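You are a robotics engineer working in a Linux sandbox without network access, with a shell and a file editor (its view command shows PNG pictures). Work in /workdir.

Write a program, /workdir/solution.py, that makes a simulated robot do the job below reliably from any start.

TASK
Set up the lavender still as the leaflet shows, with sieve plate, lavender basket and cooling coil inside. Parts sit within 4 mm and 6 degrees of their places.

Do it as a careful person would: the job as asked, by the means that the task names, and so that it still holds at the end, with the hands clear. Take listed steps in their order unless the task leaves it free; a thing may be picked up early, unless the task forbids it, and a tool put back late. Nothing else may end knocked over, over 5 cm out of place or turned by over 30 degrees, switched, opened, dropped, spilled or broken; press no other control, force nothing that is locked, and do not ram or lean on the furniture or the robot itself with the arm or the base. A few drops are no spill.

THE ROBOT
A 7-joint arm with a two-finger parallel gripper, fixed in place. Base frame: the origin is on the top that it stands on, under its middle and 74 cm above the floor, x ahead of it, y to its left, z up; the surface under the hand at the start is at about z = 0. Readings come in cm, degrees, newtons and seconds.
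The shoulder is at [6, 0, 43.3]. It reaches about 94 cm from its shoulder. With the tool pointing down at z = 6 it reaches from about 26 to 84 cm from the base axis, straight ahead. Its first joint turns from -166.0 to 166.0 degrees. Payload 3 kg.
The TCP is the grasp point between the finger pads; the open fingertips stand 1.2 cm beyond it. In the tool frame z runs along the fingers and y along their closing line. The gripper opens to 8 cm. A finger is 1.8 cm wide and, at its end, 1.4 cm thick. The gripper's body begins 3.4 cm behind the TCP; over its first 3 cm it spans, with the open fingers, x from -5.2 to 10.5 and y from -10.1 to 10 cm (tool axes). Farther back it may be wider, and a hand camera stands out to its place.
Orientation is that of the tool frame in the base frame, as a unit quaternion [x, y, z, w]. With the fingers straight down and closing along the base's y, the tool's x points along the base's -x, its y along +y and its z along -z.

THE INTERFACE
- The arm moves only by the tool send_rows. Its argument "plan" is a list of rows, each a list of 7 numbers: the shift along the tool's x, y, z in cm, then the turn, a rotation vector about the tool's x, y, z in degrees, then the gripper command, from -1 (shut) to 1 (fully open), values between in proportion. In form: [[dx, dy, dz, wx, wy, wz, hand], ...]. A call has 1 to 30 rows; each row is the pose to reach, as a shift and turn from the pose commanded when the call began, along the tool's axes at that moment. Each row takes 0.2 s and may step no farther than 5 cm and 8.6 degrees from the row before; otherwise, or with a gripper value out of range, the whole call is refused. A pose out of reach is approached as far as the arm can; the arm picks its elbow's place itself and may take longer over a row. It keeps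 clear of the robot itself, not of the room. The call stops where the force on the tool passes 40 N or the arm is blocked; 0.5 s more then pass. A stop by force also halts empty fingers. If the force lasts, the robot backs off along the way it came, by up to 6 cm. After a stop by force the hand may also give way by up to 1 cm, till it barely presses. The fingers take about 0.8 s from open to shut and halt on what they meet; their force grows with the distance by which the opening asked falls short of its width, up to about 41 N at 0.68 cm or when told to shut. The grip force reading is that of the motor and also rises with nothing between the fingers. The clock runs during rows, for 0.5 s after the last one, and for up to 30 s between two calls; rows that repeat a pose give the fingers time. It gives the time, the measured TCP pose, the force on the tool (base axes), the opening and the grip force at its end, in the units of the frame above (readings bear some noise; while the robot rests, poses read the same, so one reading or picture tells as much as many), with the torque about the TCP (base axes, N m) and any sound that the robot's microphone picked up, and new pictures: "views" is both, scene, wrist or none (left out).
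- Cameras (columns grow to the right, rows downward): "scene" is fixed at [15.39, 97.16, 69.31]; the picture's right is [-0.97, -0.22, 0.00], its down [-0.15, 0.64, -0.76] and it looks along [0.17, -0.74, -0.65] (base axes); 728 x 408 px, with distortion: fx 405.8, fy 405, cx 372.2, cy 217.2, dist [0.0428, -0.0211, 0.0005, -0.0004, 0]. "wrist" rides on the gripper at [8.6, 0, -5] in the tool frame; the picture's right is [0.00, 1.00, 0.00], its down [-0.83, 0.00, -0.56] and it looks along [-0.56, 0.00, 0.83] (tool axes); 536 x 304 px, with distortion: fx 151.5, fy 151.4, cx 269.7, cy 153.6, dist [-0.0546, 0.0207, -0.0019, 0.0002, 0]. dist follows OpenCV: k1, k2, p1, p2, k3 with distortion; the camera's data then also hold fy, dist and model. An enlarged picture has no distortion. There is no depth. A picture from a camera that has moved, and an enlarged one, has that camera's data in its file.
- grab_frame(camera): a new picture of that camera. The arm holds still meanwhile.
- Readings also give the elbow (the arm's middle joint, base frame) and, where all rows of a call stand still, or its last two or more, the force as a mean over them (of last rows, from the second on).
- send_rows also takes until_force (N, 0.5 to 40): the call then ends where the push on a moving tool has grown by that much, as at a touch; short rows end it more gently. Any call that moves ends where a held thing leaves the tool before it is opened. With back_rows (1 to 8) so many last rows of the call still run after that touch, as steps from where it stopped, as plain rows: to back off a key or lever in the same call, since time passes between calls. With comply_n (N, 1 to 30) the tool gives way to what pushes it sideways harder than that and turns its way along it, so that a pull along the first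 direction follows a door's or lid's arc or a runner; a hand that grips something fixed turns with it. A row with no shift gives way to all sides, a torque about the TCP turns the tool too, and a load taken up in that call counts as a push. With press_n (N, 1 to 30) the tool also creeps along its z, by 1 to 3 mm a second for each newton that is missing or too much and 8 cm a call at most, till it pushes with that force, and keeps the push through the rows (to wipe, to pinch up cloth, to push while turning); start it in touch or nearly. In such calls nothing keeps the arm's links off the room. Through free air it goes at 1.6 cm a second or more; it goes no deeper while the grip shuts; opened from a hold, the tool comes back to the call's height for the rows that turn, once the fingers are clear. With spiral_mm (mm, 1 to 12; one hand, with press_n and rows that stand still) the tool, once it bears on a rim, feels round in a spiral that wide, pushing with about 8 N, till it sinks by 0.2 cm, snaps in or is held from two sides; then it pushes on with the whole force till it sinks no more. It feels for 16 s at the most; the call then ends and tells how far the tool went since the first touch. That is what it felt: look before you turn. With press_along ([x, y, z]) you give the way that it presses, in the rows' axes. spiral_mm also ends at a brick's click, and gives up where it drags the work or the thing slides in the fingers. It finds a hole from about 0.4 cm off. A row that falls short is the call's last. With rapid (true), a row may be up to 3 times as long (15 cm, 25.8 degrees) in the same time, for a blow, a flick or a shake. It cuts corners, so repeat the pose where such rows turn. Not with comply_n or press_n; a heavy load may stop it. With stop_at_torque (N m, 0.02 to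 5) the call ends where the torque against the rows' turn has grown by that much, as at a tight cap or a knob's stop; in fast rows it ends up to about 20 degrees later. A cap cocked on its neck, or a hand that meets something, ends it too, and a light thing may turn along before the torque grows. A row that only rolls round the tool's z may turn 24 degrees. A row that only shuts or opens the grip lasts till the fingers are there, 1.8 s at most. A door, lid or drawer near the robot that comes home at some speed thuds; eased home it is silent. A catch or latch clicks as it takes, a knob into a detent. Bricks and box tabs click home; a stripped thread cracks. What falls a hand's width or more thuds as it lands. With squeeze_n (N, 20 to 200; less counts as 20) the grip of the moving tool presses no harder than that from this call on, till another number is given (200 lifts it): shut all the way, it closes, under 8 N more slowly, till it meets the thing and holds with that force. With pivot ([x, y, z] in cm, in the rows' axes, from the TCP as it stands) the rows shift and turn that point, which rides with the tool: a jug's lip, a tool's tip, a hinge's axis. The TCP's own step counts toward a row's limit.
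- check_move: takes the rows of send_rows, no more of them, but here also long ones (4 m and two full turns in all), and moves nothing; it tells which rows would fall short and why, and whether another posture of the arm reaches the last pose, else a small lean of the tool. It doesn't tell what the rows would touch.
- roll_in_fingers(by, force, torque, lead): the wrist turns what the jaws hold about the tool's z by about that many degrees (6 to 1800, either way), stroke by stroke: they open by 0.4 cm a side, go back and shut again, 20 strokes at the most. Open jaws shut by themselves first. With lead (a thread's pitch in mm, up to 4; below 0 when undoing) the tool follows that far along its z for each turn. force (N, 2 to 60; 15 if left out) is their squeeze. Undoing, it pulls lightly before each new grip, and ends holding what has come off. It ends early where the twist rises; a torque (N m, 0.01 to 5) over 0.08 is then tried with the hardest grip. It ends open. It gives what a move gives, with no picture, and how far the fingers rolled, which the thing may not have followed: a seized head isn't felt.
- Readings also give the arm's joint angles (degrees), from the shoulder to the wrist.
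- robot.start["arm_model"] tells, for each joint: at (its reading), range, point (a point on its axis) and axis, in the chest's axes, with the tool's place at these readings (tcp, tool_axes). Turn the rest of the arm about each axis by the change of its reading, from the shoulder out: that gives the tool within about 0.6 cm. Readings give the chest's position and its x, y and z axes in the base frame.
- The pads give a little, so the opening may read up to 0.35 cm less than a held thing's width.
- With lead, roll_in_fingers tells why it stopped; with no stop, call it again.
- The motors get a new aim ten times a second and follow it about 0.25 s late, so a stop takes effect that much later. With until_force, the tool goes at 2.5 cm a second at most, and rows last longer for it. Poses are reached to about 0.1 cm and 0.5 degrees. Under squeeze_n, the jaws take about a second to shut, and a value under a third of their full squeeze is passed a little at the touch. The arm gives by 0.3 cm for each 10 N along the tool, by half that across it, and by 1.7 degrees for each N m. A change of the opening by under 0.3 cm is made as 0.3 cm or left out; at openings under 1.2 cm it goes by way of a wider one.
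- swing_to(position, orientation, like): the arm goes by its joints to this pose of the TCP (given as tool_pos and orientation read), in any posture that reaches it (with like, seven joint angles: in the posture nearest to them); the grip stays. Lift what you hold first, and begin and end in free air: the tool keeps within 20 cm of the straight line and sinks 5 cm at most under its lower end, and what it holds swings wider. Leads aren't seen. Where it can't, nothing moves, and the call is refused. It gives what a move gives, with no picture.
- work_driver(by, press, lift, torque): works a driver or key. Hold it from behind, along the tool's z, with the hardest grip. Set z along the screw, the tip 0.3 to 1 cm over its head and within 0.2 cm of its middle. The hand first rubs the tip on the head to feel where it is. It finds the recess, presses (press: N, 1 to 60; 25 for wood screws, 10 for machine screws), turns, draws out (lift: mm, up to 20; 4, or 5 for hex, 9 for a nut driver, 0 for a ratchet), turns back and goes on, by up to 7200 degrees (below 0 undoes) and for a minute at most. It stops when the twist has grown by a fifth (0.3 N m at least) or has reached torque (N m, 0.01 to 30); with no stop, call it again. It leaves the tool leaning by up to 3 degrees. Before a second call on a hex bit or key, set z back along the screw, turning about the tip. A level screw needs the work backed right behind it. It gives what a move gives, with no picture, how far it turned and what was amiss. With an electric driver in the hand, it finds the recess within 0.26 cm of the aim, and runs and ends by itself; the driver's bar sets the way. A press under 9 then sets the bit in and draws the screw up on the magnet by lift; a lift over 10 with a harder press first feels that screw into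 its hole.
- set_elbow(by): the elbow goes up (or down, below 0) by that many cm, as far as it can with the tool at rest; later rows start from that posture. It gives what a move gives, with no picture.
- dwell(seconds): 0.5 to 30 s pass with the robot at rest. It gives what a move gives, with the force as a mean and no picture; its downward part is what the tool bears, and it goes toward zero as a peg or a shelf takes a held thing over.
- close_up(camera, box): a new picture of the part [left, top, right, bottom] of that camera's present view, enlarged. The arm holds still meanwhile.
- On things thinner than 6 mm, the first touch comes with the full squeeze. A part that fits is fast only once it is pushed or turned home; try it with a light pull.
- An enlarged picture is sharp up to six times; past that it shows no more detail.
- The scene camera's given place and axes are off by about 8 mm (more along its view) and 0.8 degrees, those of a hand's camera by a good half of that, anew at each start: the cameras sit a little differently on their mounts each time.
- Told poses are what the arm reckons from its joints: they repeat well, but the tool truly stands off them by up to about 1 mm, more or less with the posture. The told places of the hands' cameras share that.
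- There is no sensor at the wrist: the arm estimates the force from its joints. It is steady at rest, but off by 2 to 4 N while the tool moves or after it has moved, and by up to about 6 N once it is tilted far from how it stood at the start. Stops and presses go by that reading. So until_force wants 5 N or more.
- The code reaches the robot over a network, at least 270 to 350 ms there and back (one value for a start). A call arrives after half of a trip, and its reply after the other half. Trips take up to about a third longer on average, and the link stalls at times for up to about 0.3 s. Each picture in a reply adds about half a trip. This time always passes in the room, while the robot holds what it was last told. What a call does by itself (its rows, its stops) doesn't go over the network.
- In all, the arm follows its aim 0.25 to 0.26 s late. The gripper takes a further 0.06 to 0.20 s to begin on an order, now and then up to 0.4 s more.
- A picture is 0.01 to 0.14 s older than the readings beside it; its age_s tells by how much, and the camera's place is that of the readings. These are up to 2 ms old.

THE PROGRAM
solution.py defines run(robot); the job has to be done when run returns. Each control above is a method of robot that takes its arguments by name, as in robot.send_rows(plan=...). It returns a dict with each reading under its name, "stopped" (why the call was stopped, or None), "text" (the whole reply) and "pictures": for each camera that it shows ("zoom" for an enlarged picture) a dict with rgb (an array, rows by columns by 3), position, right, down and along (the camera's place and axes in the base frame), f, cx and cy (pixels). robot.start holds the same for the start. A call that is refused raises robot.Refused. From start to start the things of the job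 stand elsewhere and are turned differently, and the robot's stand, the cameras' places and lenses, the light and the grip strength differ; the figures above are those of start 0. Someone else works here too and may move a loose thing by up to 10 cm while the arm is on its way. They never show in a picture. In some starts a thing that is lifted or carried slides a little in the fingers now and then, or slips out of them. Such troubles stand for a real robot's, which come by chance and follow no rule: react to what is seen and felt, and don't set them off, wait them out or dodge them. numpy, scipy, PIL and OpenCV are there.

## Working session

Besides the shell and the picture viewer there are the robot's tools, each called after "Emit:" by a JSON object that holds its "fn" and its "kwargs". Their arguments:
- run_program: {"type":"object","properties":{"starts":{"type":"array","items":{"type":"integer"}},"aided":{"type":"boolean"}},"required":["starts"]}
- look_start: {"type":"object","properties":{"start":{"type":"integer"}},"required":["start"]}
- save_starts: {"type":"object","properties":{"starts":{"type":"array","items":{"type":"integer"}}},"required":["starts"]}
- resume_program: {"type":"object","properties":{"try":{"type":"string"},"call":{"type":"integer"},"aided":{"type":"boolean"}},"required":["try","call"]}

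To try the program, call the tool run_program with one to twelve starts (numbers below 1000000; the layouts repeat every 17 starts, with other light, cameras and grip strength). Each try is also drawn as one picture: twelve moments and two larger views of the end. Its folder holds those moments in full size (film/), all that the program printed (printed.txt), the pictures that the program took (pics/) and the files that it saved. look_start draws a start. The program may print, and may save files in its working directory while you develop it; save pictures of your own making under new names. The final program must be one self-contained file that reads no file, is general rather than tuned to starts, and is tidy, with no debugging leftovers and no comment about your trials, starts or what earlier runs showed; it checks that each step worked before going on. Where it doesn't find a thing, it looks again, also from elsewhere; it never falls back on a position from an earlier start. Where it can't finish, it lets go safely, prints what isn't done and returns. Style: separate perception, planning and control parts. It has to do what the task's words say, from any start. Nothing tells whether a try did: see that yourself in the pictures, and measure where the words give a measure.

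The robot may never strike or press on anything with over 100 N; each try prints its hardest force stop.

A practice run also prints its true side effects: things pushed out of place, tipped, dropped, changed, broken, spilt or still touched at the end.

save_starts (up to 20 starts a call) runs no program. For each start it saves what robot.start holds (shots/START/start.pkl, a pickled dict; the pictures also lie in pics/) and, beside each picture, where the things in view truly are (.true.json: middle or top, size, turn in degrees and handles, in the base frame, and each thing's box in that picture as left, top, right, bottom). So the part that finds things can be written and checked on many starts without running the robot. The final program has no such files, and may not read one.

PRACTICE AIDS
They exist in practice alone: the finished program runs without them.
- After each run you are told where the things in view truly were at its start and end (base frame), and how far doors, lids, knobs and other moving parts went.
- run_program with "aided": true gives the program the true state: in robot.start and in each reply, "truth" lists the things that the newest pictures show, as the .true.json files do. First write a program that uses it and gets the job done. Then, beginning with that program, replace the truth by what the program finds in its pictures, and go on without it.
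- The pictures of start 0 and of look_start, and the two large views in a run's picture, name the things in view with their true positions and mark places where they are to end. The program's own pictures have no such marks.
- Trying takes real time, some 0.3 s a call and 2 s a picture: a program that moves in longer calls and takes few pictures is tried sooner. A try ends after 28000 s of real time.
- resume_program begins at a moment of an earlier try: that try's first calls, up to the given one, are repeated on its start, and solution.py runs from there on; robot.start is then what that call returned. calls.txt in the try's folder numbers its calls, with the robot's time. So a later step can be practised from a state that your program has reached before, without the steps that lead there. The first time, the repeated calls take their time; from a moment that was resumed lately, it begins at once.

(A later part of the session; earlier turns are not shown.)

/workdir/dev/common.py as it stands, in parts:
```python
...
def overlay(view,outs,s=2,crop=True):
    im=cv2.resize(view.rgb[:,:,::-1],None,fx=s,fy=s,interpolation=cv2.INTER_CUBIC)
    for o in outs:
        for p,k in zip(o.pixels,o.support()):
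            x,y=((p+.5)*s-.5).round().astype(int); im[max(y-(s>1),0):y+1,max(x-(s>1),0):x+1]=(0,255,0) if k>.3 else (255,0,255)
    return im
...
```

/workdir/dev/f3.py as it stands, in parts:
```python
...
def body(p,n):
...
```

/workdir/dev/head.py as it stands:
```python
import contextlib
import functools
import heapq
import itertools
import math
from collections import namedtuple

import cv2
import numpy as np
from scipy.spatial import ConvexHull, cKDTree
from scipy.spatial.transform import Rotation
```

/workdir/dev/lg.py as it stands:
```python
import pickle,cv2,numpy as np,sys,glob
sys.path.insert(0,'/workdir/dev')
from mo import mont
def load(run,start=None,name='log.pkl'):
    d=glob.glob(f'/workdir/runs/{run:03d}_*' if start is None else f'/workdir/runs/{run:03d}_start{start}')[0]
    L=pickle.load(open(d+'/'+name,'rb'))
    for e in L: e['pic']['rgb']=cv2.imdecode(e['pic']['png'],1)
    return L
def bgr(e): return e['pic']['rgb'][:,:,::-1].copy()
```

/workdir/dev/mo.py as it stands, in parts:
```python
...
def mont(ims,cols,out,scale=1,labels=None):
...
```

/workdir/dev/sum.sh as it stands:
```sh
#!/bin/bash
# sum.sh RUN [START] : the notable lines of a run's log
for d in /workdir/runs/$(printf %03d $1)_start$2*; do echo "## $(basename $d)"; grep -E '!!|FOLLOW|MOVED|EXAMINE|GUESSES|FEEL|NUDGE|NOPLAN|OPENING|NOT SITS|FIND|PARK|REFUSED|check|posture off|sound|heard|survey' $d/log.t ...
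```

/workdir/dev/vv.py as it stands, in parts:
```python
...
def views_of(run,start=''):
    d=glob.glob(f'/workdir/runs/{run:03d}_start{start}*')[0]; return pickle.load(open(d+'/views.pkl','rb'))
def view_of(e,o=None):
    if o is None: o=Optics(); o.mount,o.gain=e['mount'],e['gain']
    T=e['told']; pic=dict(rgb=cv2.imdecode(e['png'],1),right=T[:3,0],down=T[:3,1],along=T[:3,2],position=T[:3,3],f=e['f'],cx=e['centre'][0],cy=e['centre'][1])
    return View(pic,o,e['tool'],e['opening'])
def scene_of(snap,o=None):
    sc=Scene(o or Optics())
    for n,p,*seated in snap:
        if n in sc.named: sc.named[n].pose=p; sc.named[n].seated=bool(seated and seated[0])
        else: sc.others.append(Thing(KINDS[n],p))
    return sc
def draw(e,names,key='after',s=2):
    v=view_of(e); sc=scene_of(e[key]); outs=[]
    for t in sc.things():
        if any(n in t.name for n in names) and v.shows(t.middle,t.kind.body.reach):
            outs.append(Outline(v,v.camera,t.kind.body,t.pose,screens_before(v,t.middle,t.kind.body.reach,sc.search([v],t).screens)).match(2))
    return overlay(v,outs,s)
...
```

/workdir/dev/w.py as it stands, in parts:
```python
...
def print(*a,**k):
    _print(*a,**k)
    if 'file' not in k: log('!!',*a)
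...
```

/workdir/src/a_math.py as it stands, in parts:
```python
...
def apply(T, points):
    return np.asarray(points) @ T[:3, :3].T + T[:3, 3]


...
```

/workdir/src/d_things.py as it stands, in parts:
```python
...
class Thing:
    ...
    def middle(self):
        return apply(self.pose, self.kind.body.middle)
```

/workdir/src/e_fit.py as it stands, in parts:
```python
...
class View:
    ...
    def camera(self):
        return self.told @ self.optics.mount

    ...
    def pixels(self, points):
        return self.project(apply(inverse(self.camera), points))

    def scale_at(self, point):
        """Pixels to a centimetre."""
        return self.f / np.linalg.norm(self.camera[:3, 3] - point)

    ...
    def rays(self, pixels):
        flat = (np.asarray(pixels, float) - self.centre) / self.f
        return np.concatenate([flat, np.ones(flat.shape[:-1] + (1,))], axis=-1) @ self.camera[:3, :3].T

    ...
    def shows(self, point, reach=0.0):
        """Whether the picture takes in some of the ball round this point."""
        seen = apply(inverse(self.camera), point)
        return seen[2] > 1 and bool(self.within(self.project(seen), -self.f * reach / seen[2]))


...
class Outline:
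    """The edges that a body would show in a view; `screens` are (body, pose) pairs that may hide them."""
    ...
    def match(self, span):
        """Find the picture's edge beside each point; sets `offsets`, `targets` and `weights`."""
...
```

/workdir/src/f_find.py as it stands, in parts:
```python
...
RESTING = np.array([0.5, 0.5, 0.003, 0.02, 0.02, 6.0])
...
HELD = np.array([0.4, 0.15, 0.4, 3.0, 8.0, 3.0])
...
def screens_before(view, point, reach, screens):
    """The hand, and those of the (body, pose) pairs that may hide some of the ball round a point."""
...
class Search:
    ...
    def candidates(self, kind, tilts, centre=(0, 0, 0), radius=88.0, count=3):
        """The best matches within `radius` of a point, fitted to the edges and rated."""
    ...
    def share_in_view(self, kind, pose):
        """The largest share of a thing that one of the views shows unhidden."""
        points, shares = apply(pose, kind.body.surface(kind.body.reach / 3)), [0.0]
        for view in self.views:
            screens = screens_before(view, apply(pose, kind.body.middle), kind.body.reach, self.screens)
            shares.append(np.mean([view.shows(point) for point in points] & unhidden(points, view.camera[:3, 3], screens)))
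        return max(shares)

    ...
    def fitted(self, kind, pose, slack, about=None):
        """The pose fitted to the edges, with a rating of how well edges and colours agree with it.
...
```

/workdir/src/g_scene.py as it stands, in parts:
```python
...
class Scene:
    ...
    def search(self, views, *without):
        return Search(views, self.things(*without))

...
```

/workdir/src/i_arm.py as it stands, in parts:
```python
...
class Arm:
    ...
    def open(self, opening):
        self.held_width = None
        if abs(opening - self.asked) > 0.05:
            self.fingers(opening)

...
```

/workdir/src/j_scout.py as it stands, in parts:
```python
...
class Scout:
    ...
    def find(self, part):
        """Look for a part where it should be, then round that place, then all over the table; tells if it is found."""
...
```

```bash
cd /workdir && dev/sum.sh 31 128 | tail -60; dev/sum.sh 31 125 | tail -40; cat dev/worlds.py dev/common.py dev/ed.py
```

```text
 627 1208s   GUESSES thermometer 14.0 [('0.41', [3.0, -51.0, 1.0]), ('0.37', [12.0, -33.0, 3.0]), ('0.28', [3.0, -51.0, 2.0])] 2s
 627 1208s   MOVED thermometer from [ 14.32 -48.27   3.6 ] to [  2.57 -50.78   1.13]
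 627 1208s   FOLLOW thermometer True [  2.57 -50.78   1.13] - 2s
 627 1219s  NOPLAN 11s
 638 1239s   EXAMINE thermometer False 3 views best 28 [  2.57 -50.78   1.13] - 6s
 638 1239s !! thermometer: it is not where it was
 638 1239s  FIND thermometer
 646 1256s   EXAMINE thermometer False 3 views best 29 [  2.57 -50.78   1.13] - 7s
 648 1261s   posture off [ 11.3   -0.05 -11.24   0.16   0.65  -0.31  -0.6 ]
 654 1274s   GUESSES thermometer 25.0 [('0.54', [-12.0, -64.0, 1.0]), ('0.48', [24.0, -46.0, 1.0]), ('0.33', [5.0, -33.0, 2.0])] 8s
 662 1292s   EXAMINE thermometer False 3 views best 29 [-12.33 -64.46   1.13] - 7s
 675 1312s   EXAMINE thermometer False 3 views best 27 [ 24.34 -46.31   1.13] - 6s
 684 1328s   EXAMINE thermometer False 3 views best 32 [  4.52 -32.97   1.67] - 6s
 713 1403s   GUESSES thermometer 88.0 [('0.77', [-18.0, -30.0, 1.0]), ('0.49', [-31.0, -49.0, 1.0]), ('0.46', [19.0, -46.0, 2.0])] 49s
 725 1425s   EXAMINE thermometer True 3 views best 85 [-17.04 -30.35   1.4 ] err[ 0.06 -0.05  0.  ] tilt 180.0/180 yaw-105.0 1s
 739 1510s  PARK thermometer c16.4 [ -4.89 -35.69   2.11] tilt 30 [-103.   32.   -0.  143.  -84.   30. -190.]
 743 1516s !! thermometer: it has moved in the fingers, or its seat has
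 744 1518s  PARK thermometer c14.7 [ 37.51 -33.09   2.11] tilt 43 [-35.  40.  -1. 127. -69.  46. -18.]
 749 1525s !! thermometer: it has moved in the fingers, or its seat has
 750 1527s !! thermometer: there is no place to put it
 751 1528s  PARK thermometer c14.7 [ 40.43 -25.9    2.11] tilt 31 [ -44.   32.   -2.  134.   58.   38. -159.]
 756 1535s !! thermometer: it has moved in the fingers, or its seat has
 757 1537s  PARK thermometer c16.8 [55.92  3.33  2.11] tilt 43 [ 22.  43.  -4. 118. -55.  49. -25.]
 762 1544s !! thermometer: it has moved in the fingers, or its seat has
 763 1546s  PARK thermometer c13.9 [54.   14.89  2.11] tilt 69 [ 42.  51.  -5. 109. -58.  75. -21.]
 777 1560s !! thermometer: it had to be put down tilted, and may have settled otherwise
 777 1560s  FIND thermometer
 786 1568s   EXAMINE thermometer True 3 views best 85 [53.77 14.89  1.4 ] err[ 0.07 -0.11 -0.  ] tilt 180.0/180 yaw60.0 1s
 799 1627s  PARK thermometer c17.0 [48.21  8.47  2.11] tilt 30 [  27.   35.  -14.  137.  125.   30. -157.]
 805 1636s !! thermometer: it has moved in the fingers, or its seat has
 807 1639s  PARK thermometer c15.4 [54.1   9.61  2.11] tilt 25 [ 28.  36. -15. 131. 109.  23.  41.]
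 810 1645s !! thermometer: it has moved in the fingers, or its seat has
 811 1647s  PARK thermometer c14.9 [58.49  7.33  2.11] tilt 23 [-32.  40.  25. 139. -30.  -9. -32.]
 815 1653s   posture off [-0.06 -0.14  1.82  0.82  9.62  0.13 -8.6 ]
 829 1667s !! thermometer: it had to be put down tilted, and may have settled otherwise
 829 1667s  FIND thermometer
 838 1679s   EXAMINE thermometer True 3 views best 74 [56.38  5.48  1.73] err[ 0.08 -0.12  0.03] tilt 89.6/90 yaw0.5 5s
 838 1686s  NOPLAN 6s
 846 1698s   EXAMINE thermometer True 3 views best 71 [56.35  5.48  1.72] err[ 0.05 -0.12  0.02] tilt 89.9/90 yaw-0.1 1s
 846 1698s  NUDGE None 0s
 846 1698s !! thermometer: there is no way to get at it
 846 1704s  NOPLAN 6s
 854 1715s   EXAMINE thermometer True 3 views best 70 [56.36  5.47  1.72] err[ 0.06 -0.13  0.02] tilt 89.9/90 yaw-0.2 1s
 854 1715s  NUDGE None 0s
 854 1715s !! thermometer: there is no way to get at it
 854 1721s  NOPLAN 6s
 862 1732s   EXAMINE thermometer True 3 views best 68 [56.36  5.49  1.75] err[ 0.06 -0.11  0.05] tilt 89.9/90 yaw-0.1 1s
 862 1732s  NUDGE None 0s
 862 1732s !! thermometer: there is no way to get at it
 862 1738s  NOPLAN 6s
 870 1749s   EXAMINE thermometer True 3 views best 71 [56.37  5.48  1.74] err[ 0.07 -0.12  0.04] tilt 89.9/90 yaw-0.2 1s
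 870 1749s  NUDGE None 0s
 870 1749s !! thermometer: there is no way to get at it
 870 1755s  NOPLAN 7s
 878 1766s   EXAMINE thermometer True 3 views best 70 [56.35  5.47  1.71] err[ 0.05 -0.13  0.01] tilt 89.9/90 yaw-0.2 1s
 878 1767s  NUDGE None 0s
 878 1767s !! thermometer: there is no way to get at it
 879 1768s !! Stopped: the thermometer could not be seated.
 879 1768s !! Not in place: thermometer.
 879 1768s !
 672 1206s REFUSED swing_to it found no way there; nothing [  86.   15. -102.  163. -143.  -25.    6.] [ 59.  15. -81. 164. -95. -17.  20.]
 674 1207s REFUSED swing_to it found no way there; nothing [  72.   15.  -91.  164. -118.  -22.   12.] [ 59.  15. -81. 164. -95. -17.  20.]
 675 1207s REFUSED swing_to it found no way there; nothing [  72.   15.  -91.  164. -118.  -22.   12.] [  66.   15.  -86.  164. -107.  -19.   16.]
 675 1207s !! small ring: a swing was refused: it found no way there; nothing moved
 712 1312s   MOVED parts board from [ 38.03 -26.7    2.9 ] to [ 37.45 -26.53   2.9 ]
 757 1382s !! TOPPLE cooling coil 80 [55.05  6.09  2.25]
 758 1383s !! cooling coil: toppled
 759 1385s  FIND cooling coil
 768 1394s   EXAMINE cooling coil True 3 views best 62 [47.7   7.63  2.17] err[-0.    0.03 -0.03] tilt 86.2/86 1s
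 774 1404s !! cooling coil: the hand's way is blocked
 814 1479s   NOT SITS [0, 0, 0] err[-0.08 -0.12  0.51] tilt 0.2/1 rel [-0.11  0.    0.49]
 814 1479s !! cooling coil: it is not clearly seen in its seat
 814 1479s  FIND cooling coil
 824 1488s   EXAMINE cooling coil True 3 views best 75 [26.68 -1.23 17.52] err[-0.02  0.07  0.02] tilt 0.0/1 0s
 829 1500s   MOVED thermometer from [ 48.52 -29.59   1.4 ] to [ 48.39 -29.89   1.4 ]
 843 1518s !! TOPPLE swan neck 40 [46.34 15.23  1.27]
 844 1518s !! swan neck: toppled
 845 1520s  FIND swan neck
 853 1527s   EXAMINE swan neck True 3 views best 53 [48.42  8.35  0.97] err[ 0.12  0.05 -0.03] tilt 90.7/91 yaw-0.2 2s
 868 1547s  PARK swan neck c0.3 [40.08  4.35  1.  ] tilt 2 [ -4.  37.   0. 145.   3.  -3.  -6.]
 868 1550s !! swan neck: there is no free way for the arm
 870 1554s !! swan neck: there is no place to put it
 872 1556s !! swan neck: there is no place to put it
 874 1559s !! swan neck: there is no place to put it
 876 1561s !! swan neck: there is no place to put it
 878 1564s !! swan neck: there is no place to put it
 880 1566s !! swan neck: there is no place to put it
 882 1569s !! swan neck: there is no place to put it
 884 1571s !! swan neck: there is no place to put it
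 886 1574s !! swan neck: there is no place to put it
 888 1576s !! swan neck: there is no place to put it
 890 1579s !! swan neck: there is no place to put it
 892 1581s !! swan neck: there is no place to put it
 894 1584s !! swan neck: there is no place to put it
 896 1588s !! swan neck: there is no place to put it
 898 1591s !! swan neck: there is no place to put it
 900 1593s !! swan neck: there is no place to put it
 904 1598s !! Stopped: the swan neck could not be seated.
 904 1598s !! Not in place: swan neck, thermometer.
 904 1598s !
from common import *
import glob
def rundir(s): return glob.glob(f'/workdir/runs/01[12]_start{s}')[0]
def survey(s):
    L=pickle.load(open(rundir(s)+'/log.pkl','rb'))
    for e in L: e['pic']['rgb']=cv2.imdecode(e['pic']['png'],1)
    return L
def truths(s):
    T=[]
    def add(t):
        if not any(u['name']==t['name'] and np.linalg.norm(np.subtract(u['centre'],t['centre']))<2 for u in T): T.append(t)
    for e in pickle.load(open(rundir(s)+'/log.pkl','rb')):
        for t in e['truth'] or []: add(t)
    for d in glob.glob('/workdir/shots/*'):
        if int(os.path.basename(d))%17==s:
            for f in glob.glob(d+'/pics/*.true.json')+glob.glob(d+'/*.true.json'):
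                j=json.load(open(f)); j=j if isinstance(j,list) else j.get('things',j)
                for t in j:
                    if t['name'] in ('lavender plant','oil phial','leaflet','parts board'): add(t)
    return T
if __name__=='__main__':
  for s in range(17):
    T=truths(s)
    print(s,[(t['name'][:9],t['centre'][:2],t['yaw']) for t in T if t['name'] in ('lavender plant','leaflet')],[(t['name'],t['centre'],t['yaw'],t['tilt'],t['size']) for t in T if t['tilt']>3])
KINDS={k.name:k for k in (STAND,*PARTS,PARTS_BOARD,LEAFLET,PLANT,PHIAL)}
def pose_of(t):
    """model pose from a truth entry (upright things only)"""
    c=np.array(t['centre'],float); k=KINDS[t['name']]; z0=t['foot_top_z'][0]
    T=frame([c[0],c[1],0])@turn(z=t['yaw'])
    if t['tilt']>3: return None
    if 'ring' in k.name: return T@shift(y=-0.7,z=z0)
    if k.name=='swan neck': return T@shift(x=-8,z=z0)
    if k.name=='parts board': return T@shift(x=-8,y=3.5)
    if k.name in('leaflet','still stand','lavender plant'): return T
    return T@shift(z=z0)
KINDS['still stand']=STAND
import os,sys,pickle,time,json; sys.path.insert(0,'/workdir/dev')
exec(open('/workdir/dev/head.py').read())
for _f in sorted(f[:-3] for f in os.listdir('/workdir/src')): exec(open(f'/workdir/src/{_f}.py').read())
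from lg import load,bgr,mont
np.set_printoptions(precision=2,suppress=True,linewidth=170)
def overlay(view,outs,s=2,crop=True):
    im=cv2.resize(view.rgb[:,:,::-1],None,fx=s,fy=s,interpolation=cv2.INTER_CUBIC)
    for o in outs:
        for p,k in zip(o.pixels,o.support()):
            x,y=((p+.5)*s-.5).round().astype(int); im[max(y-(s>1),0):y+1,max(x-(s>1),0):x+1]=(0,255,0) if k>.3 else (255,0,255)
    return im
class Opt:
    def __init__(s): s.mount=np.eye(4); s.gain=np.ones(3)
def mkview(e,o=None): return View(e['pic'],o or Opt(),frame(e['p'],e['R']),e['w'])
def truthof(L):
    T={}
    for e in L:
        for t in e['truth'] or []: T.setdefault(t['name'],t)
    return T
def edit(p,*pairs):
    p='/workdir/src/'+p if '/' not in p else p
    s=open(p).read()
    for a,b in pairs:
        assert s.count(a)==1,(p,a,s.count(a))
        s=s.replace(a,b)
    open(p,'w').write(s)
```

```bash
cd /workdir && dev/sum.sh 31 121 | grep -v "no place" | head -70;  dev/sum.sh 31 128 | head -60
```

```text
## 031_start121
   2    2s   posture off [-8.8  -0.21  8.7   0.14  0.6  -0.13 -0.8 ]
  43  175s survey mount [-0.43 -0.15  0.45] [-0.15  0.33 -0.19] missing []
  81  221s !! large ring: it is not under the hand
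  84  226s   MOVED short column from [35.36 65.48  3.75] to [35.65 65.58  3.75]
  85  227s   GUESSES large ring 14.0 [('0.51', [30.0, 49.0, 1.0]), ('0.16', [30.0, 45.0, 0.0]), ('0.09', [26.0, 43.0, 3.0])] 0s
  85  227s   MOVED large ring from [31.53 53.73  0.5 ] to [30.31 48.6   0.5 ]
  85  227s   FOLLOW large ring True [30.31 48.6   0.5 ] err[0.71 0.9  0.  ] tilt 0.0/0 yaw5.2 0s
 185  338s !! TOPPLE short column 60 [31.92 56.37  3.11]
 186  339s !! short column: toppled
 187  341s  FIND short column
 196  349s   EXAMINE short column True 3 views best 67 [28.88 49.48  2.98] err[-0.02 -0.02  0.08] tilt 90.9/91 1s
 197  352s   OPENING asked 7.70 got 7.94
 247  410s !! TOPPLE lavender basket 60 [34.59 54.68  3.05]
 248  413s !! lavender basket: toppled
 249  415s  FIND lavender basket
 259  423s   EXAMINE lavender basket True 3 views best 64 [29.93 53.59  2.46] err[ 0.03 -0.01  0.06] tilt 89.3/90 1s
 315  493s !! onion dome: it has left the fingers
 315  493s  FIND onion dome
 325  502s   EXAMINE onion dome True 3 views best 66 [ 1.05 58.44  2.91] err[0.05 0.04 0.11] tilt 123.8/124 1s
 337  520s  PARK onion dome c9.6 [ 3.92 57.95  2.28] tilt 46 [103.  56.  -3.  93. -40.  65. -43.]
 351  535s !! onion dome: it had to be put down tilted, and may have settled otherwise
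 351  535s  FIND onion dome
 359  543s   EXAMINE onion dome True 3 views best 75 [ 6.8  56.84  3.84] err[0.   0.04 0.04] tilt 62.2/62 1s
 414  639s !! TOPPLE blue flask 60 [ 2.68 38.84  2.76]
 415  640s !! blue flask: toppled
 416  641s  FIND blue flask
 426  650s   EXAMINE blue flask True 3 views best 67 [ 7.92 38.68  2.07] err[-0.08 -0.02  0.17] tilt 107.2/109 1s
 440  705s  PARK blue flask c5.7 [ 4.45 41.77  0.5 ] tilt 75 [113.  51.   0. 117. -57.  81. -11.]
 454  721s !! blue flask: it had to be put down tilted, and may have settled otherwise
 454  721s  FIND blue flask
 463  729s   EXAMINE blue flask True 3 views best 62 [ 5.08 41.73  2.6 ] err[-0.02  0.03  0.  ] tilt 0.0/0 1s
 500  803s   MOVED thermometer from [ 15.08 -22.17   1.4 ] to [ 15.09 -22.15   1.4 ]
 517  846s !! TOPPLE funnel 80 [46.74 24.57  2.52]
 518  847s !! funnel: toppled
 519  848s  FIND funnel
 528  870s   EXAMINE funnel True 3 views best 76 [45.04 28.56  1.55] err[-0.06 -0.04  0.15] tilt 61.9/62 14s
 534  922s !! funnel: the hand's way is blocked
 542  983s !! funnel: the hand's way is blocked
 558 1038s  PARK funnel c9.1 [50.93 23.34  0.61] tilt 12 [ 18.  42.   7. 127.  32.  14.  59.]
 573 1057s !! funnel: it had to be put down tilted, and may have settled otherwise
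 573 1057s  FIND funnel
 581 1065s   EXAMINE funnel True 3 views best 75 [51.92 22.12  1.55] err[-0.08 -0.08  0.15] tilt 62.3/62 2s
 689 1301s  PARK cooling coil c0.5 [46.83 18.87  1.73] tilt 26 [ 13.  21.   1. 138. -41.  39. -56.]
 703 1323s !! cooling coil: it had to be put down tilted, and may have settled otherwise
 703 1323s  FIND cooling coil
 712 1332s   EXAMINE cooling coil True 3 views best 62 [48.93 12.32  2.24] err[-0.07 -0.08  0.04] tilt 85.0/85 1s
 750 1407s   NOT SITS [0, 0, 0] err[-0.05  0.    0.44] tilt 0.7/1 rel [-0.18  0.05  0.44]
 750 1407s !! cooling coil: it is not clearly seen in its seat
 750 1407s  FIND cooling coil
 760 1415s   EXAMINE cooling coil True 3 views best 81 [26.1  14.92 17.5 ] err[ 0.    0.12 -0.  ] tilt 0.0/1 0s
 777 1439s !! TOPPLE swan neck 20 [54.01 18.16  1.14]
 778 1440s !! swan neck: toppled
 779 1441s  FIND swan neck
 787 1449s   EXAMINE swan neck True 3 views best 59 [47.08 12.54  0.99] err[-0.02 -0.16 -0.01] tilt 89.6/91 yaw0.3 2s
 818 1564s   FEEL [27.57 30.55 32.6 ]
 845 1608s !! TOPPLE thermometer 80 [ 26.12 -27.99   9.38]
 846 1609s !! thermometer: toppled
 847 1610s    heard: thud, thud, thud
 847 1610s  FIND thermometer
 856 1624s   EXAMINE thermometer False 3 views best 30 [ 24.93 -28.66   1.63] - 5s
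 865 1641s   GUESSES thermometer 25.0 [('0.40', [29.0, -18.0, 2.0]), ('0.35', [40.0, -24.0, 1.0]), ('0.33', [37.0, -24.0, 2.0])] 7s
 873 1656s   EXAMINE thermometer False 3 views best 32 [ 29.14 -17.52   1.67] - 5s
 882 1672s   EXAMINE thermometer False 3 views best 36 [ 40.05 -23.71   1.13] - 5s
 890 1686s   EXAMINE thermometer False 3 views best 49 [ 36.71 -23.93   1.67] - 5s
 919 1761s   GUESSES thermometer 88.0 [('0.60', [15.0, 84.0, 1.0]), ('0.58', [10.0, 84.0, 1.0]), ('0.50', [17.0, 38.0, 2.0])] 53s
 927 1783s   EXAMINE thermometer False 3 views best 38 [15.42 84.29  1.14] - 6s
 936 1799s   EXAMINE thermometer False 3 views best 30 [10.47 84.43  1.13] - 5s
 944 1814s   EXAMINE thermometer False 3 views best 44 [17.3  37.6   1.68] - 6s
 946 1818s   posture off [-8.6  -0.21  8.4   0.04  0.6  -0.13 -0.6 ]
## 031_start128
  41  130s survey mount [ 0.65 -0.19  0.68] [0.27 0.36 0.82] missing []
 305  513s !! TOPPLE funnel 80 [57.5   1.07  5.52]
 306  514s !! funnel: toppled
 307  516s  FIND funnel
 317  524s   EXAMINE funnel True 3 views best 73 [58.95 -1.45  1.45] err[ 0.05 -0.05  0.05] tilt 62.7/62 1s
 335  551s   posture off [ 8.93 -0.13 -9.3   0.13 -1.31 -0.26  1.  ]
 444  799s   NOT SITS [0, 0, 0] err[0.23 0.01 0.22] tilt 0.2/0 rel [-0.02  0.01  0.22]
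 444  799s !! cooling coil: it is not clearly seen in its seat
 444  799s  FIND cooling coil
 454  810s   EXAMINE cooling coil True 3 views best 75 [ 20.42 -18.65  17.49] err[ 0.02 -0.05 -0.01] tilt 0.0/0 0s
 470  846s !! TOPPLE swan neck 40 [-14.6  -34.18   1.27]
 471  847s !! swan neck: toppled
 472  849s  FIND swan neck
 480  933s   EXAMINE swan neck True 3 views best 47 [ -7.59 -37.14   1.03] err[ 0.11 -0.04  0.03] tilt 90.7/91 yaw0.0 78s
 501  978s !! swan neck: it has moved in the fingers, or its seat has
 503  981s  PARK swan neck c0.8 [ 36.58 -21.24   1.  ] tilt 8 [-41.  38.  -2. 135.   8.  15. -18.]
 522 1002s !! swan neck: it had to be put down tilted, and may have settled otherwise
 522 1002s  FIND swan neck
 531 1014s   EXAMINE swan neck True 3 views best 60 [ 40.18 -30.03   0.89] err[ 0.18 -0.03 -0.11] tilt 91.8/91 yaw0.5 3s
 534 1023s   posture off [ 6.08 -0.02 -6.03  0.1   0.85  0.16 -0.5 ]
 568 1092s   posture off [-1.87 -0.    0.61 -0.08 -7.15  0.19  5.7 ]
 587 1115s !! TOPPLE thermometer 100 [ -7.79 -36.73  10.11]
 588 1116s !! thermometer: toppled
 589 1117s  FIND thermometer
 598 1131s   EXAMINE thermometer True 3 views best 33 [  0.12 -41.61   1.64] - 6s
 602 1152s   GUESSES thermometer 14.0 [('0.49', [-2.0, -54.0, 1.0]), ('0.46', [13.0, -28.0, 1.0]), ('0.42', [17.0, -46.0, 4.0])] 1s
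 602 1152s   MOVED thermometer from [  0.12 -41.61   1.64] to [ -2.33 -53.68   1.13]
 602 1152s   FOLLOW thermometer True [ -2.33 -53.68   1.13] - 1s
 607 1159s   GUESSES thermometer 14.0 [('0.59', [-3.0, -47.0, 1.0]), ('0.53', [-16.0, -61.0, 1.0]), ('0.48', [-12.0, -65.0, 2.0])] 2s
 607 1159s   MOVED thermometer from [ -2.33 -53.68   1.13] to [ -2.92 -47.48   1.13]
 607 1159s   FOLLOW thermometer True [ -2.92 -47.48   1.13] - 2s
 611 1166s   GUESSES thermometer 14.0 [('0.59', [-0.0, -51.0, 1.0]), ('0.39', [-0.0, -42.0, 2.0]), ('0.36', [4.0, -36.0, 1.0])] 2s
 611 1166s   MOVED thermometer from [ -2.92 -47.48   1.13] to [ -0.33 -50.99   1.13]
 611 1166s   FOLLOW thermometer True [ -0.33 -50.99   1.13] - 2s
 615 1178s   GUESSES thermometer 14.0 [('0.46', [-4.0, -42.0, 2.0]), ('0.37', [4.0, -53.0, 1.0]), ('0.32', [3.0, -53.0, 1.0])] 1s
 615 1178s   MOVED thermometer from [ -0.33 -50.99   1.13] to [ -4.07 -41.85   1.67]
 615 1178s   FOLLOW thermometer True [ -4.07 -41.85   1.67] - 1s
 615 1178s !! thermometer: things keep moving
 619 1193s   GUESSES thermometer 14.0 [('0.59', [3.0, -39.0, 1.0]), ('0.55', [-4.0, -57.0, 1.0]), ('0.42', [2.0, -38.0, 2.0])] 2s
 619 1193s   MOVED thermometer from [ -4.07 -41.85   1.67] to [  2.57 -38.61   1.13]
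 619 1193s   FOLLOW thermometer True [  2.57 -38.61   1.13] - 2s
 623 1200s   GUESSES thermometer 14.0 [('0.53', [14.0, -48.0, 4.0]), ('0.49', [7.0, -34.0, 1.0]), ('0.38', [0.0, -42.0, 1.0])] 3s
 623 1200s   MOVED thermometer from [  2.57 -38.61   1.13] to [ 14.32 -48.27   3.6 ]
 623 1200s   FOLLOW thermometer True [ 14.32 -48.27   3.6 ] - 3s
 627 1208s   GUESSES thermometer 14.0 [('0.41', [3.0, -51.0, 1.0]), ('0.37', [12.0, -33.0, 3.0]), ('0.28', [3.0, -51.0, 2.0])] 2s
 627 1208s   MOVED thermometer from [ 14.32 -48.27   3.6 ] to [  2.57 -50.78   1.13]
 627 1208s   FOLLOW thermometer True [  2.57 -50.78   1.13] - 2s
 627 1219s  NOPLAN 11s
 638 1239s   EXAMINE thermometer False 3 views best 28 [  2.57 -50.78   1.13] - 6s
 638 1239s !! thermometer: it is not where it was
 638 1239s  FIND thermometer
 646 1256s   EXAMINE thermometer False 3 views best 29 [  2.57 -50.78   1.13] - 7s
 648 1261s   posture off [ 11.3   -0.05 -11.24   0.16   0.65  -0.31  -0.6 ]
 654 1274s   GUESSES thermometer 25.0 [('0.54', [-12.0, -64.0, 1.0]), ('0.48', [24.0, -46.0, 1.0]), ('0.33', [5.0, -33.0, 2.0])] 8s
 662 1292s   EXAMINE thermometer False 3 views best 29 [-12.33 -64.46   1.13] - 7s
 675 1312s   EXAMINE thermometer False 3 views best 27 [ 24.34 -46.31   1.13] - 6s
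 684 1328s   EXAMINE thermometer False 3 views best 32 [  4.52 -32.97   1.67] - 6s
 713 1403s   GUESSES thermometer 88.0 [('0.77', [-18.0, -30.0, 1.0]), ('0.49', [-31.0, -49.0, 1.0]), ('0.46', [19.0, -46.0, 2.0])] 49s
 725 1425s   EXAMINE thermometer True 3 views best 85 [-17.04 -30.35   1.4 ] err[ 0.06 -0.05  0.  ] tilt 180.0/180 yaw-105.0 1s
```

```bash
cd /workdir/dev && export OMP_NUM_THREADS=1 && python3 - <<'E'
from vv import *
V={e['n']:e for e in views_of(31,'128')}
print([n for n in V if 590<n<730])
ns=[598,602,607,611,619,725]
mont([draw(V[n],['thermo']) for n in ns],2,'/workdir/v/a.png',0.62,ns)
E
```

```text
[593, 595, 598, 601, 602, 606, 607, 610, 611, 614, 615, 618, 619, 622, 623, 626, 627, 633, 635, 638, 641, 643, 646, 649, 651, 654, 657, 659, 662, 667, 671, 675, 679, 681, 684, 687, 688, 690, 692, 693, 695, 697, 698, 700, 702, 703, 705, 707, 708, 710, 712, 713, 720, 722, 725, 729]
```

View /workdir/v/a.png

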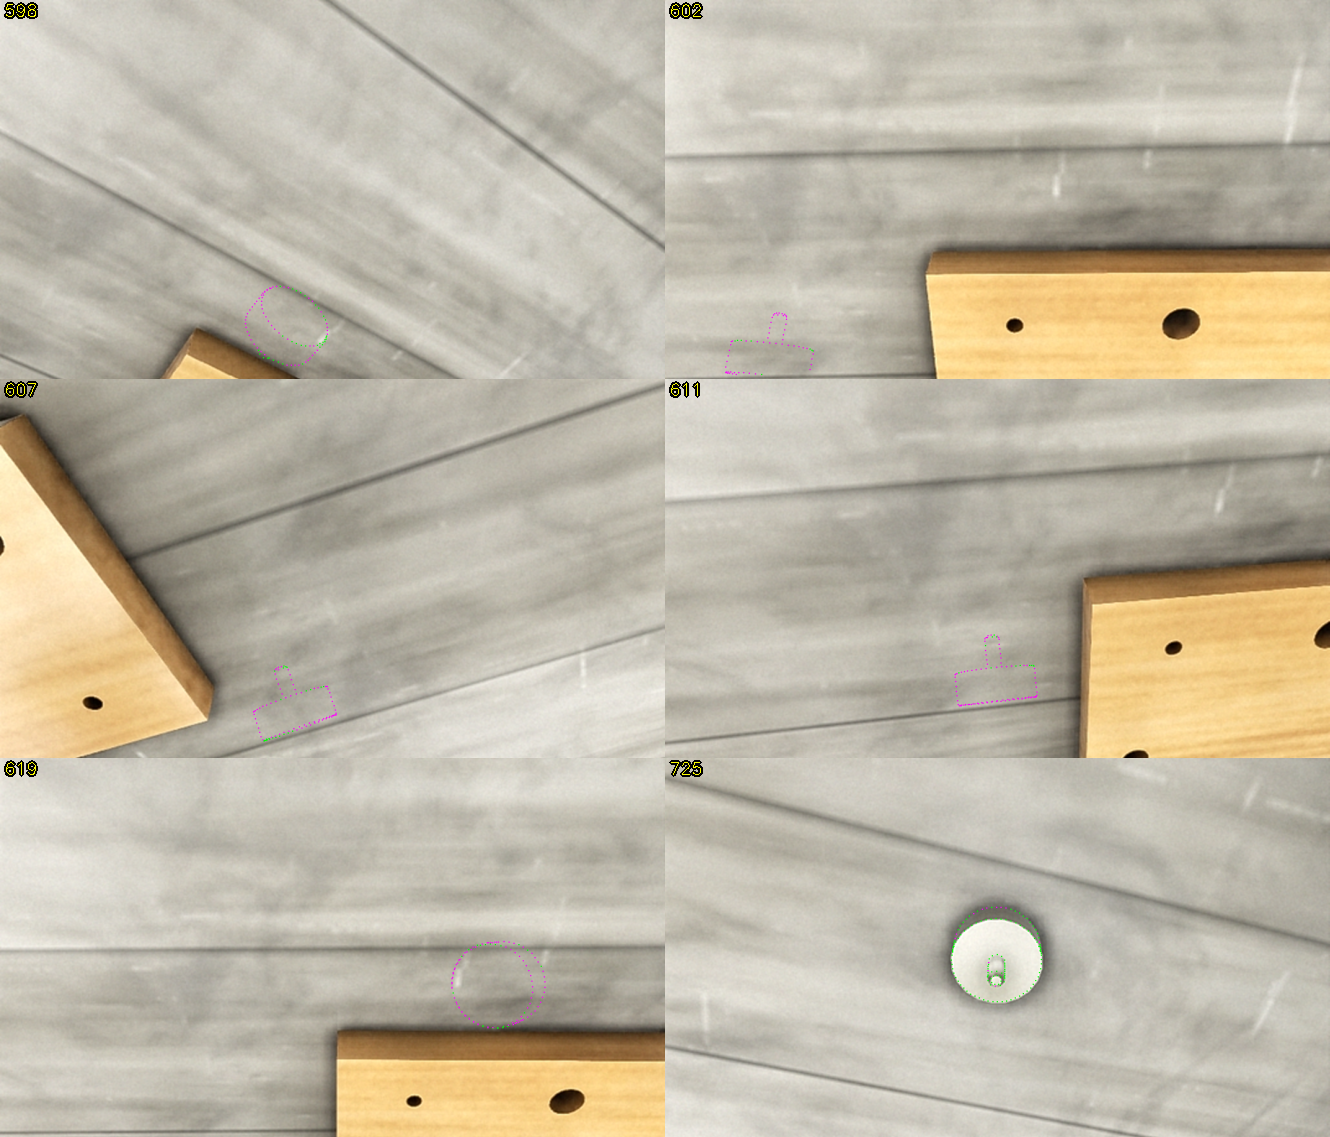

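```bash
cd /workdir/dev && export OMP_NUM_THREADS=1 && grep -n "phial" ../runs/031_start121/log.txt | head; python3 - <<'E'
from vv import *
V={e['n']:e for e in views_of(31,'121')}
print([n for n in V if 840<n<1030])
ns=[n for n in V if 975<n<1002][:6]
mont([draw(V[n],['thermo'],'after') for n in ns],2,'/workdir/v/a.png',0.62,ns)
E
ls /workdir/runs | tr '\n' ' '; du -sh /workdir/runs; df -h /workdir | tail -1
```

```text
21:  43  175s      oil phial [64.46  5.96  4.  ] err[-0.04 -0.04 -0.  ] tilt 0.0/0
22:  43  175s      oil phial [66.46 17.93  4.  ] err[ 1.96 11.93 -0.  ] tilt 0.0/0
23:  43  175s      oil phial [67.47 12.46  4.  ] err[ 2.97  6.46 -0.  ] tilt 0.0/0
[851, 853, 856, 860, 862, 865, 867, 870, 873, 877, 879, 882, 885, 887, 890, 893, 894, 896, 898, 899, 901, 903, 904, 906, 908, 909, 911, 913, 914, 916, 918, 919, 922, 924, 927, 931, 933, 936, 939, 942, 944, 947, 948, 950, 952, 953, 955, 957, 958, 960, 962, 963, 965, 967, 968, 970, 972, 973, 981, 985, 989, 992, 997, 1001, 1004, 1009, 1013, 1017, 1018, 1021, 1027, 1028, 1029]
002_start1 003_start6 004_start10 005_start10 006_start10 007_start2 007_start4 007_start8 009_start10 009_start2 010_start8 011_start0 011_start1 011_start2 011_start3 011_start4 011_start5 011_start6 011_start7 011_start8 012_start10 012_start11 012_start12 012_start13 012_start14 012_start15 012_start16 012_start9 013_start2 014_start0 015_start10 016_start10 017_start10 018_start4 018_start7 019_start4 019_start7 020_start4 020_start7 021_start0 021_start10 021_start4 021_start7 022_start1 022_start2 022_start5 022_start6 023_start12 023_start2 023_start3 023_start6 024_start11 024_start12 024_start2 024_start6 025_start11 025_start13 025_start15 025_start16 026_start17 026_start19 026_start24 026_start25 027_start26 027_start27 027_start34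 027_start42 028_start18 028_start20 028_start21 028_start22 028_start31 028_start43 028_start44 028_start51 029_start21 030_start102 030_start103 030_start104 030_start105 030_start106 030_start107 030_start108 030_start109 031_start119 031_start121 031_start123 031_start125 031_start128 031_start131 5.2G	/workdir/runs
/dev/vda        252G  6.8G   75G   9% /
```

View /workdir/v/a.png

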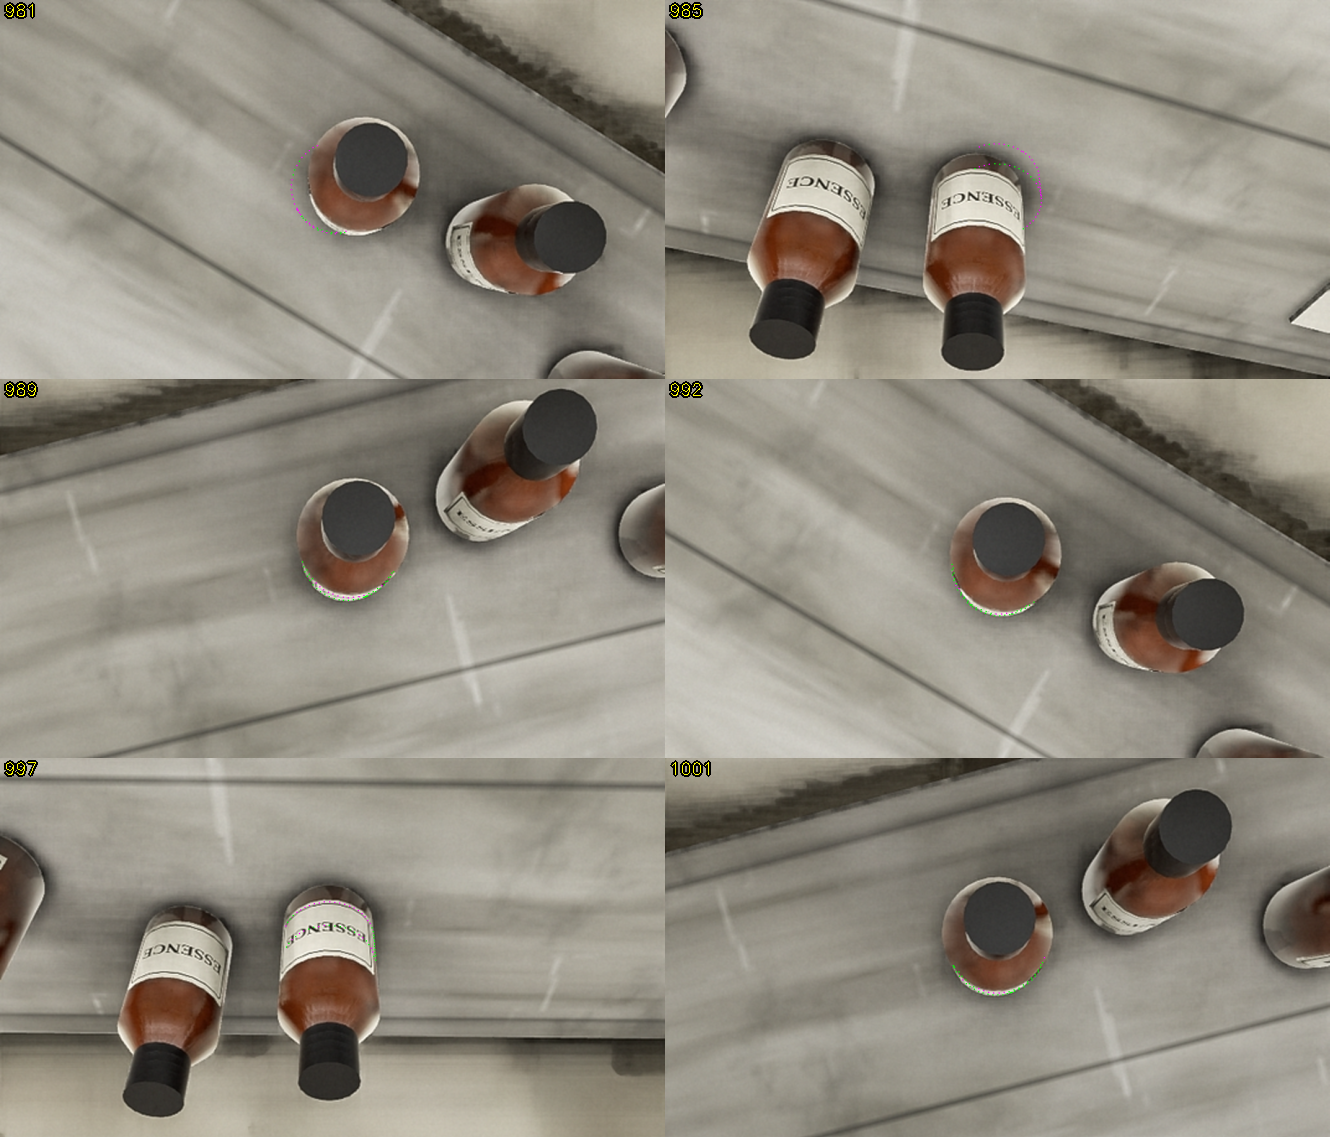

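```bash
cd /workdir/dev && export OMP_NUM_THREADS=1 && cat > fp.py <<'E'
from vv import *
import collections
rng=np.random.default_rng(0)
def measures(search,find):
    k,pose=find.kind,find.pose; mid=apply(pose,k.body.middle); outs=[]
    for v in search.views:
        outs.append(Outline(v,v.camera,k.body,pose,screens_before(v,mid,k.body.reach,search.screens)).match(2))
    w=np.concatenate([o.weights*(np.abs(o.offsets)<1.3) for o in outs]); den=len(w)+0.2*max(o.whole for o in outs)+1
    s0=np.minimum(2*w,1).sum()/den
    c=find.score/max(s0,1e-6)
    return find.score,c*w.sum()/den,c*(w**2).sum()/den,c*np.clip((w-.35)/.35,0,1).sum()/den
R=[]
for run,start in [(28,'18'),(28,'20'),(28,'43'),(28,'51'),(31,'119'),(31,'128'),(31,'121'),(31,'131'),(27,'42'),(27,'34')]:
    V=views_of(run,start)
    for i,e in enumerate(V):
        if 'after' not in e or not e['truth']: continue
        v=view_of(e); sc=scene_of(e['after'])
        for name in ('sieve plate','funnel','thermometer'):
            t=sc.named[name]
            if t.pose is None or not v.shows(t.middle): continue
            tr=[u for u in e['truth'] if u['name']==name]
            s=sc.search([v],t)
            if s.share_in_view(t.kind,t.pose)<.5: continue
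            if tr and np.linalg.norm(t.middle-tr[0]['centre'])<0.8 and rng.uniform()<.35:
                f=s.fitted(t.kind,t.pose,RESTING if t.middle[2]<4 else HELD)
                R.append((name,'true','held' if e.get('held')==name else 'seated' if t.seated else 'rest',v.scale_at(t.middle),*measures(s,f)))
        if i%14==0:
            ray=v.rays([v.centre])[0]; o=v.camera[:3,3]
            if ray[2]>-.3: continue
            p=o-ray*o[2]/ray[2]; s=sc.search([v])
            for name in ('sieve plate','funnel','thermometer'):
                k=sc.named[name].kind
                for f in s.candidates(k,(0,*k.rests),p,10.0,2):
                    R.append((name,'false','rest',v.scale_at(apply(f.pose,k.body.middle)),*measures(s,f)))
pickle.dump(R,open('fp.pkl','wb'))
E
time python3 fp.py && python3 - <<'E'
import pickle,numpy as np
np.set_printoptions(precision=2,suppress=True,linewidth=170)
R=pickle.load(open('fp.pkl','rb'))
for name in ('sieve plate','funnel','thermometer'):
  for lo,hi in((0,7),(7,12),(12,99)):
    for kind in (('true','rest'),('true','held'),('true','seated'),('false','rest')):
        a=np.array([r[4:] for r in R if r[0]==name and r[1:3]==kind and lo<=r[3]<hi])
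        if len(a): print(name[:6],(lo,hi),kind,len(a),*[np.percentile(a[:,j],(5,25,50) if kind[0]=='true' else (50,90,100)) for j in range(4)])
E
```

```text
sieve  (0, 7) ('true', 'rest') 15 [0.47 0.62 0.69] [0.44 0.6  0.67] [0.42 0.58 0.64] [0.45 0.6  0.67]
sieve  (0, 7) ('false', 'rest') 110 [0.45 0.55 0.77] [0.39 0.51 0.71] [0.35 0.48 0.66] [0.4  0.53 0.72]
sieve  (7, 12) ('true', 'rest') 2 [0.68 0.69 0.69] [0.68 0.68 0.68] [0.67 0.68 0.68] [0.68 0.68 0.68]
sieve  (7, 12) ('false', 'rest') 67 [0.33 0.41 0.58] [0.27 0.36 0.51] [0.23 0.32 0.51] [0.28 0.35 0.55]
sieve  (12, 99) ('true', 'rest') 3 [0.47 0.58 0.71] [0.46 0.57 0.71] [0.45 0.56 0.7 ] [0.47 0.57 0.71]
sieve  (12, 99) ('true', 'held') 10 [0.46 0.47 0.5 ] [0.46 0.47 0.49] [0.45 0.46 0.48] [0.46 0.47 0.49]
sieve  (12, 99) ('true', 'seated') 3 [0.49 0.49 0.5 ] [0.46 0.47 0.49] [0.44 0.46 0.48] [0.47 0.48 0.49]
sieve  (12, 99) ('false', 'rest') 97 [0.27 0.49 0.75] [0.22 0.44 0.73] [0.2  0.43 0.71] [0.22 0.46 0.74]
funnel (0, 7) ('true', 'rest') 33 [0.39 0.52 0.65] [0.38 0.5  0.64] [0.38 0.49 0.64] [0.39 0.51 0.65]
funnel (0, 7) ('true', 'seated') 10 [0.28 0.32 0.33] [0.25 0.28 0.32] [0.22 0.26 0.31] [0.25 0.29 0.32]
funnel (0, 7) ('false', 'rest') 105 [0.43 0.55 0.66] [0.37 0.47 0.65] [0.32 0.44 0.64] [0.36 0.48 0.65]
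funnel (7, 12) ('true', 'rest') 33 [0.57 0.61 0.68] [0.55 0.6  0.67] [0.53 0.6  0.66] [0.55 0.6  0.67]
funnel (7, 12) ('true', 'seated') 7 [0.29 0.33 0.48] [0.27 0.3  0.48] [0.27 0.28 0.48] [0.28 0.3  0.48]
funnel (7, 12) ('false', 'rest') 71 [0.31 0.44 0.53] [0.25 0.41 0.45] [0.21 0.37 0.43] [0.24 0.42 0.48]
funnel (12, 99) ('true', 'rest') 10 [0.49 0.61 0.65] [0.47 0.57 0.61] [0.45 0.54 0.59] [0.46 0.57 0.61]
funnel (12, 99) ('true', 'held') 13 [0.29 0.52 0.58] [0.27 0.49 0.55] [0.26 0.46 0.52] [0.28 0.49 0.56]
funnel (12, 99) ('true', 'seated') 15 [0.48 0.52 0.56] [0.45 0.5  0.54] [0.42 0.48 0.54] [0.47 0.51 0.55]
funnel (12, 99) ('false', 'rest') 100 [0.25 0.47 0.58] [0.21 0.46 0.55] [0.17 0.44 0.53] [0.19 0.45 0.56]
thermo (0, 7) ('true', 'rest') 40 [0.46 0.55 0.64] [0.46 0.54 0.63] [0.44 0.53 0.61] [0.46 0.55 0.63]
thermo (0, 7) ('false', 'rest') 102 [0.45 0.58 0.76] [0.37 0.48 0.7 ] [0.32 0.47 0.65] [0.38 0.5  0.75]
thermo (7, 12) ('true', 'rest') 16 [0.53 0.58 0.67] [0.51 0.57 0.67] [0.49 0.55 0.67] [0.5  0.57 0.67]
thermo (7, 12) ('false', 'rest') 72 [0.34 0.44 0.48] [0.27 0.4  0.45] [0.23 0.37 0.43] [0.27 0.4  0.46]
thermo (12, 99) ('true', 'rest') 22 [0.38 0.47 0.58] [0.32 0.42 0.55] [0.29 0.4  0.53] [0.33 0.42 0.56]
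thermo (12, 99) ('true', 'held') 15 [0.49 0.54 0.57] [0.47 0.52 0.55] [0.44 0.5  0.53] [0.47 0.53 0.55]
thermo (12, 99) ('true', 'seated') 8 [0.55 0.64 0.69] [0.54 0.62 0.69] [0.54 0.61 0.68] [0.54 0.63 0.69]
thermo (12, 99) ('false', 'rest') 103 [0.31 0.43 0.54] [0.27 0.41 0.51] [0.22 0.39 0.5 ] [0.27 0.4  0.52]
real	3m8.816s
user	3m7.301s
sys	0m0.688s
```

```bash
cd /workdir/dev && export OMP_NUM_THREADS=1 && cat > fp2.py <<'E'
from vv import *
ims=[];labs=[]
for run,start in [(31,'128'),(28,'20')]:
    V=views_of(run,start)
    for i,e in enumerate(V):
        if 'after' not in e or i%9: continue
        v=view_of(e); sc=scene_of(e['after'])
        ray=v.rays([v.centre])[0]; o=v.camera[:3,3]
        if ray[2]>-.3: continue
        p=o-ray*o[2]/ray[2]; s=sc.search([v])
        k=sc.named['thermometer'].kind
        for f in s.candidates(k,(0,*k.rests),p,10.0,2)[:1]:
            if f.score<.35: continue
            mid=apply(f.pose,k.body.middle)
            out=Outline(v,v.camera,k.body,f.pose,screens_before(v,mid,k.body.reach,s.screens)).match(2)
            sca=v.scale_at(mid); S=int(np.clip(round(30/sca),1,8))
            im=overlay(v,[out],S); c=(v.pixels(mid)*S).astype(int); im=cv2.copyMakeBorder(im,110,110,110,110,0)
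            ims.append(im[max(c[1],0):max(c[1],0)+220,max(c[0],0):max(c[0],0)+220]); labs.append('%.2f s%.0f'%(f.score,sca))
ims=[cv2.resize(i,(220,220)) for i in ims]
mont(ims[:36],6,'/workdir/v/a.png',1,labs[:36])
E
python3 fp2.py
```

```text
(no output)
```

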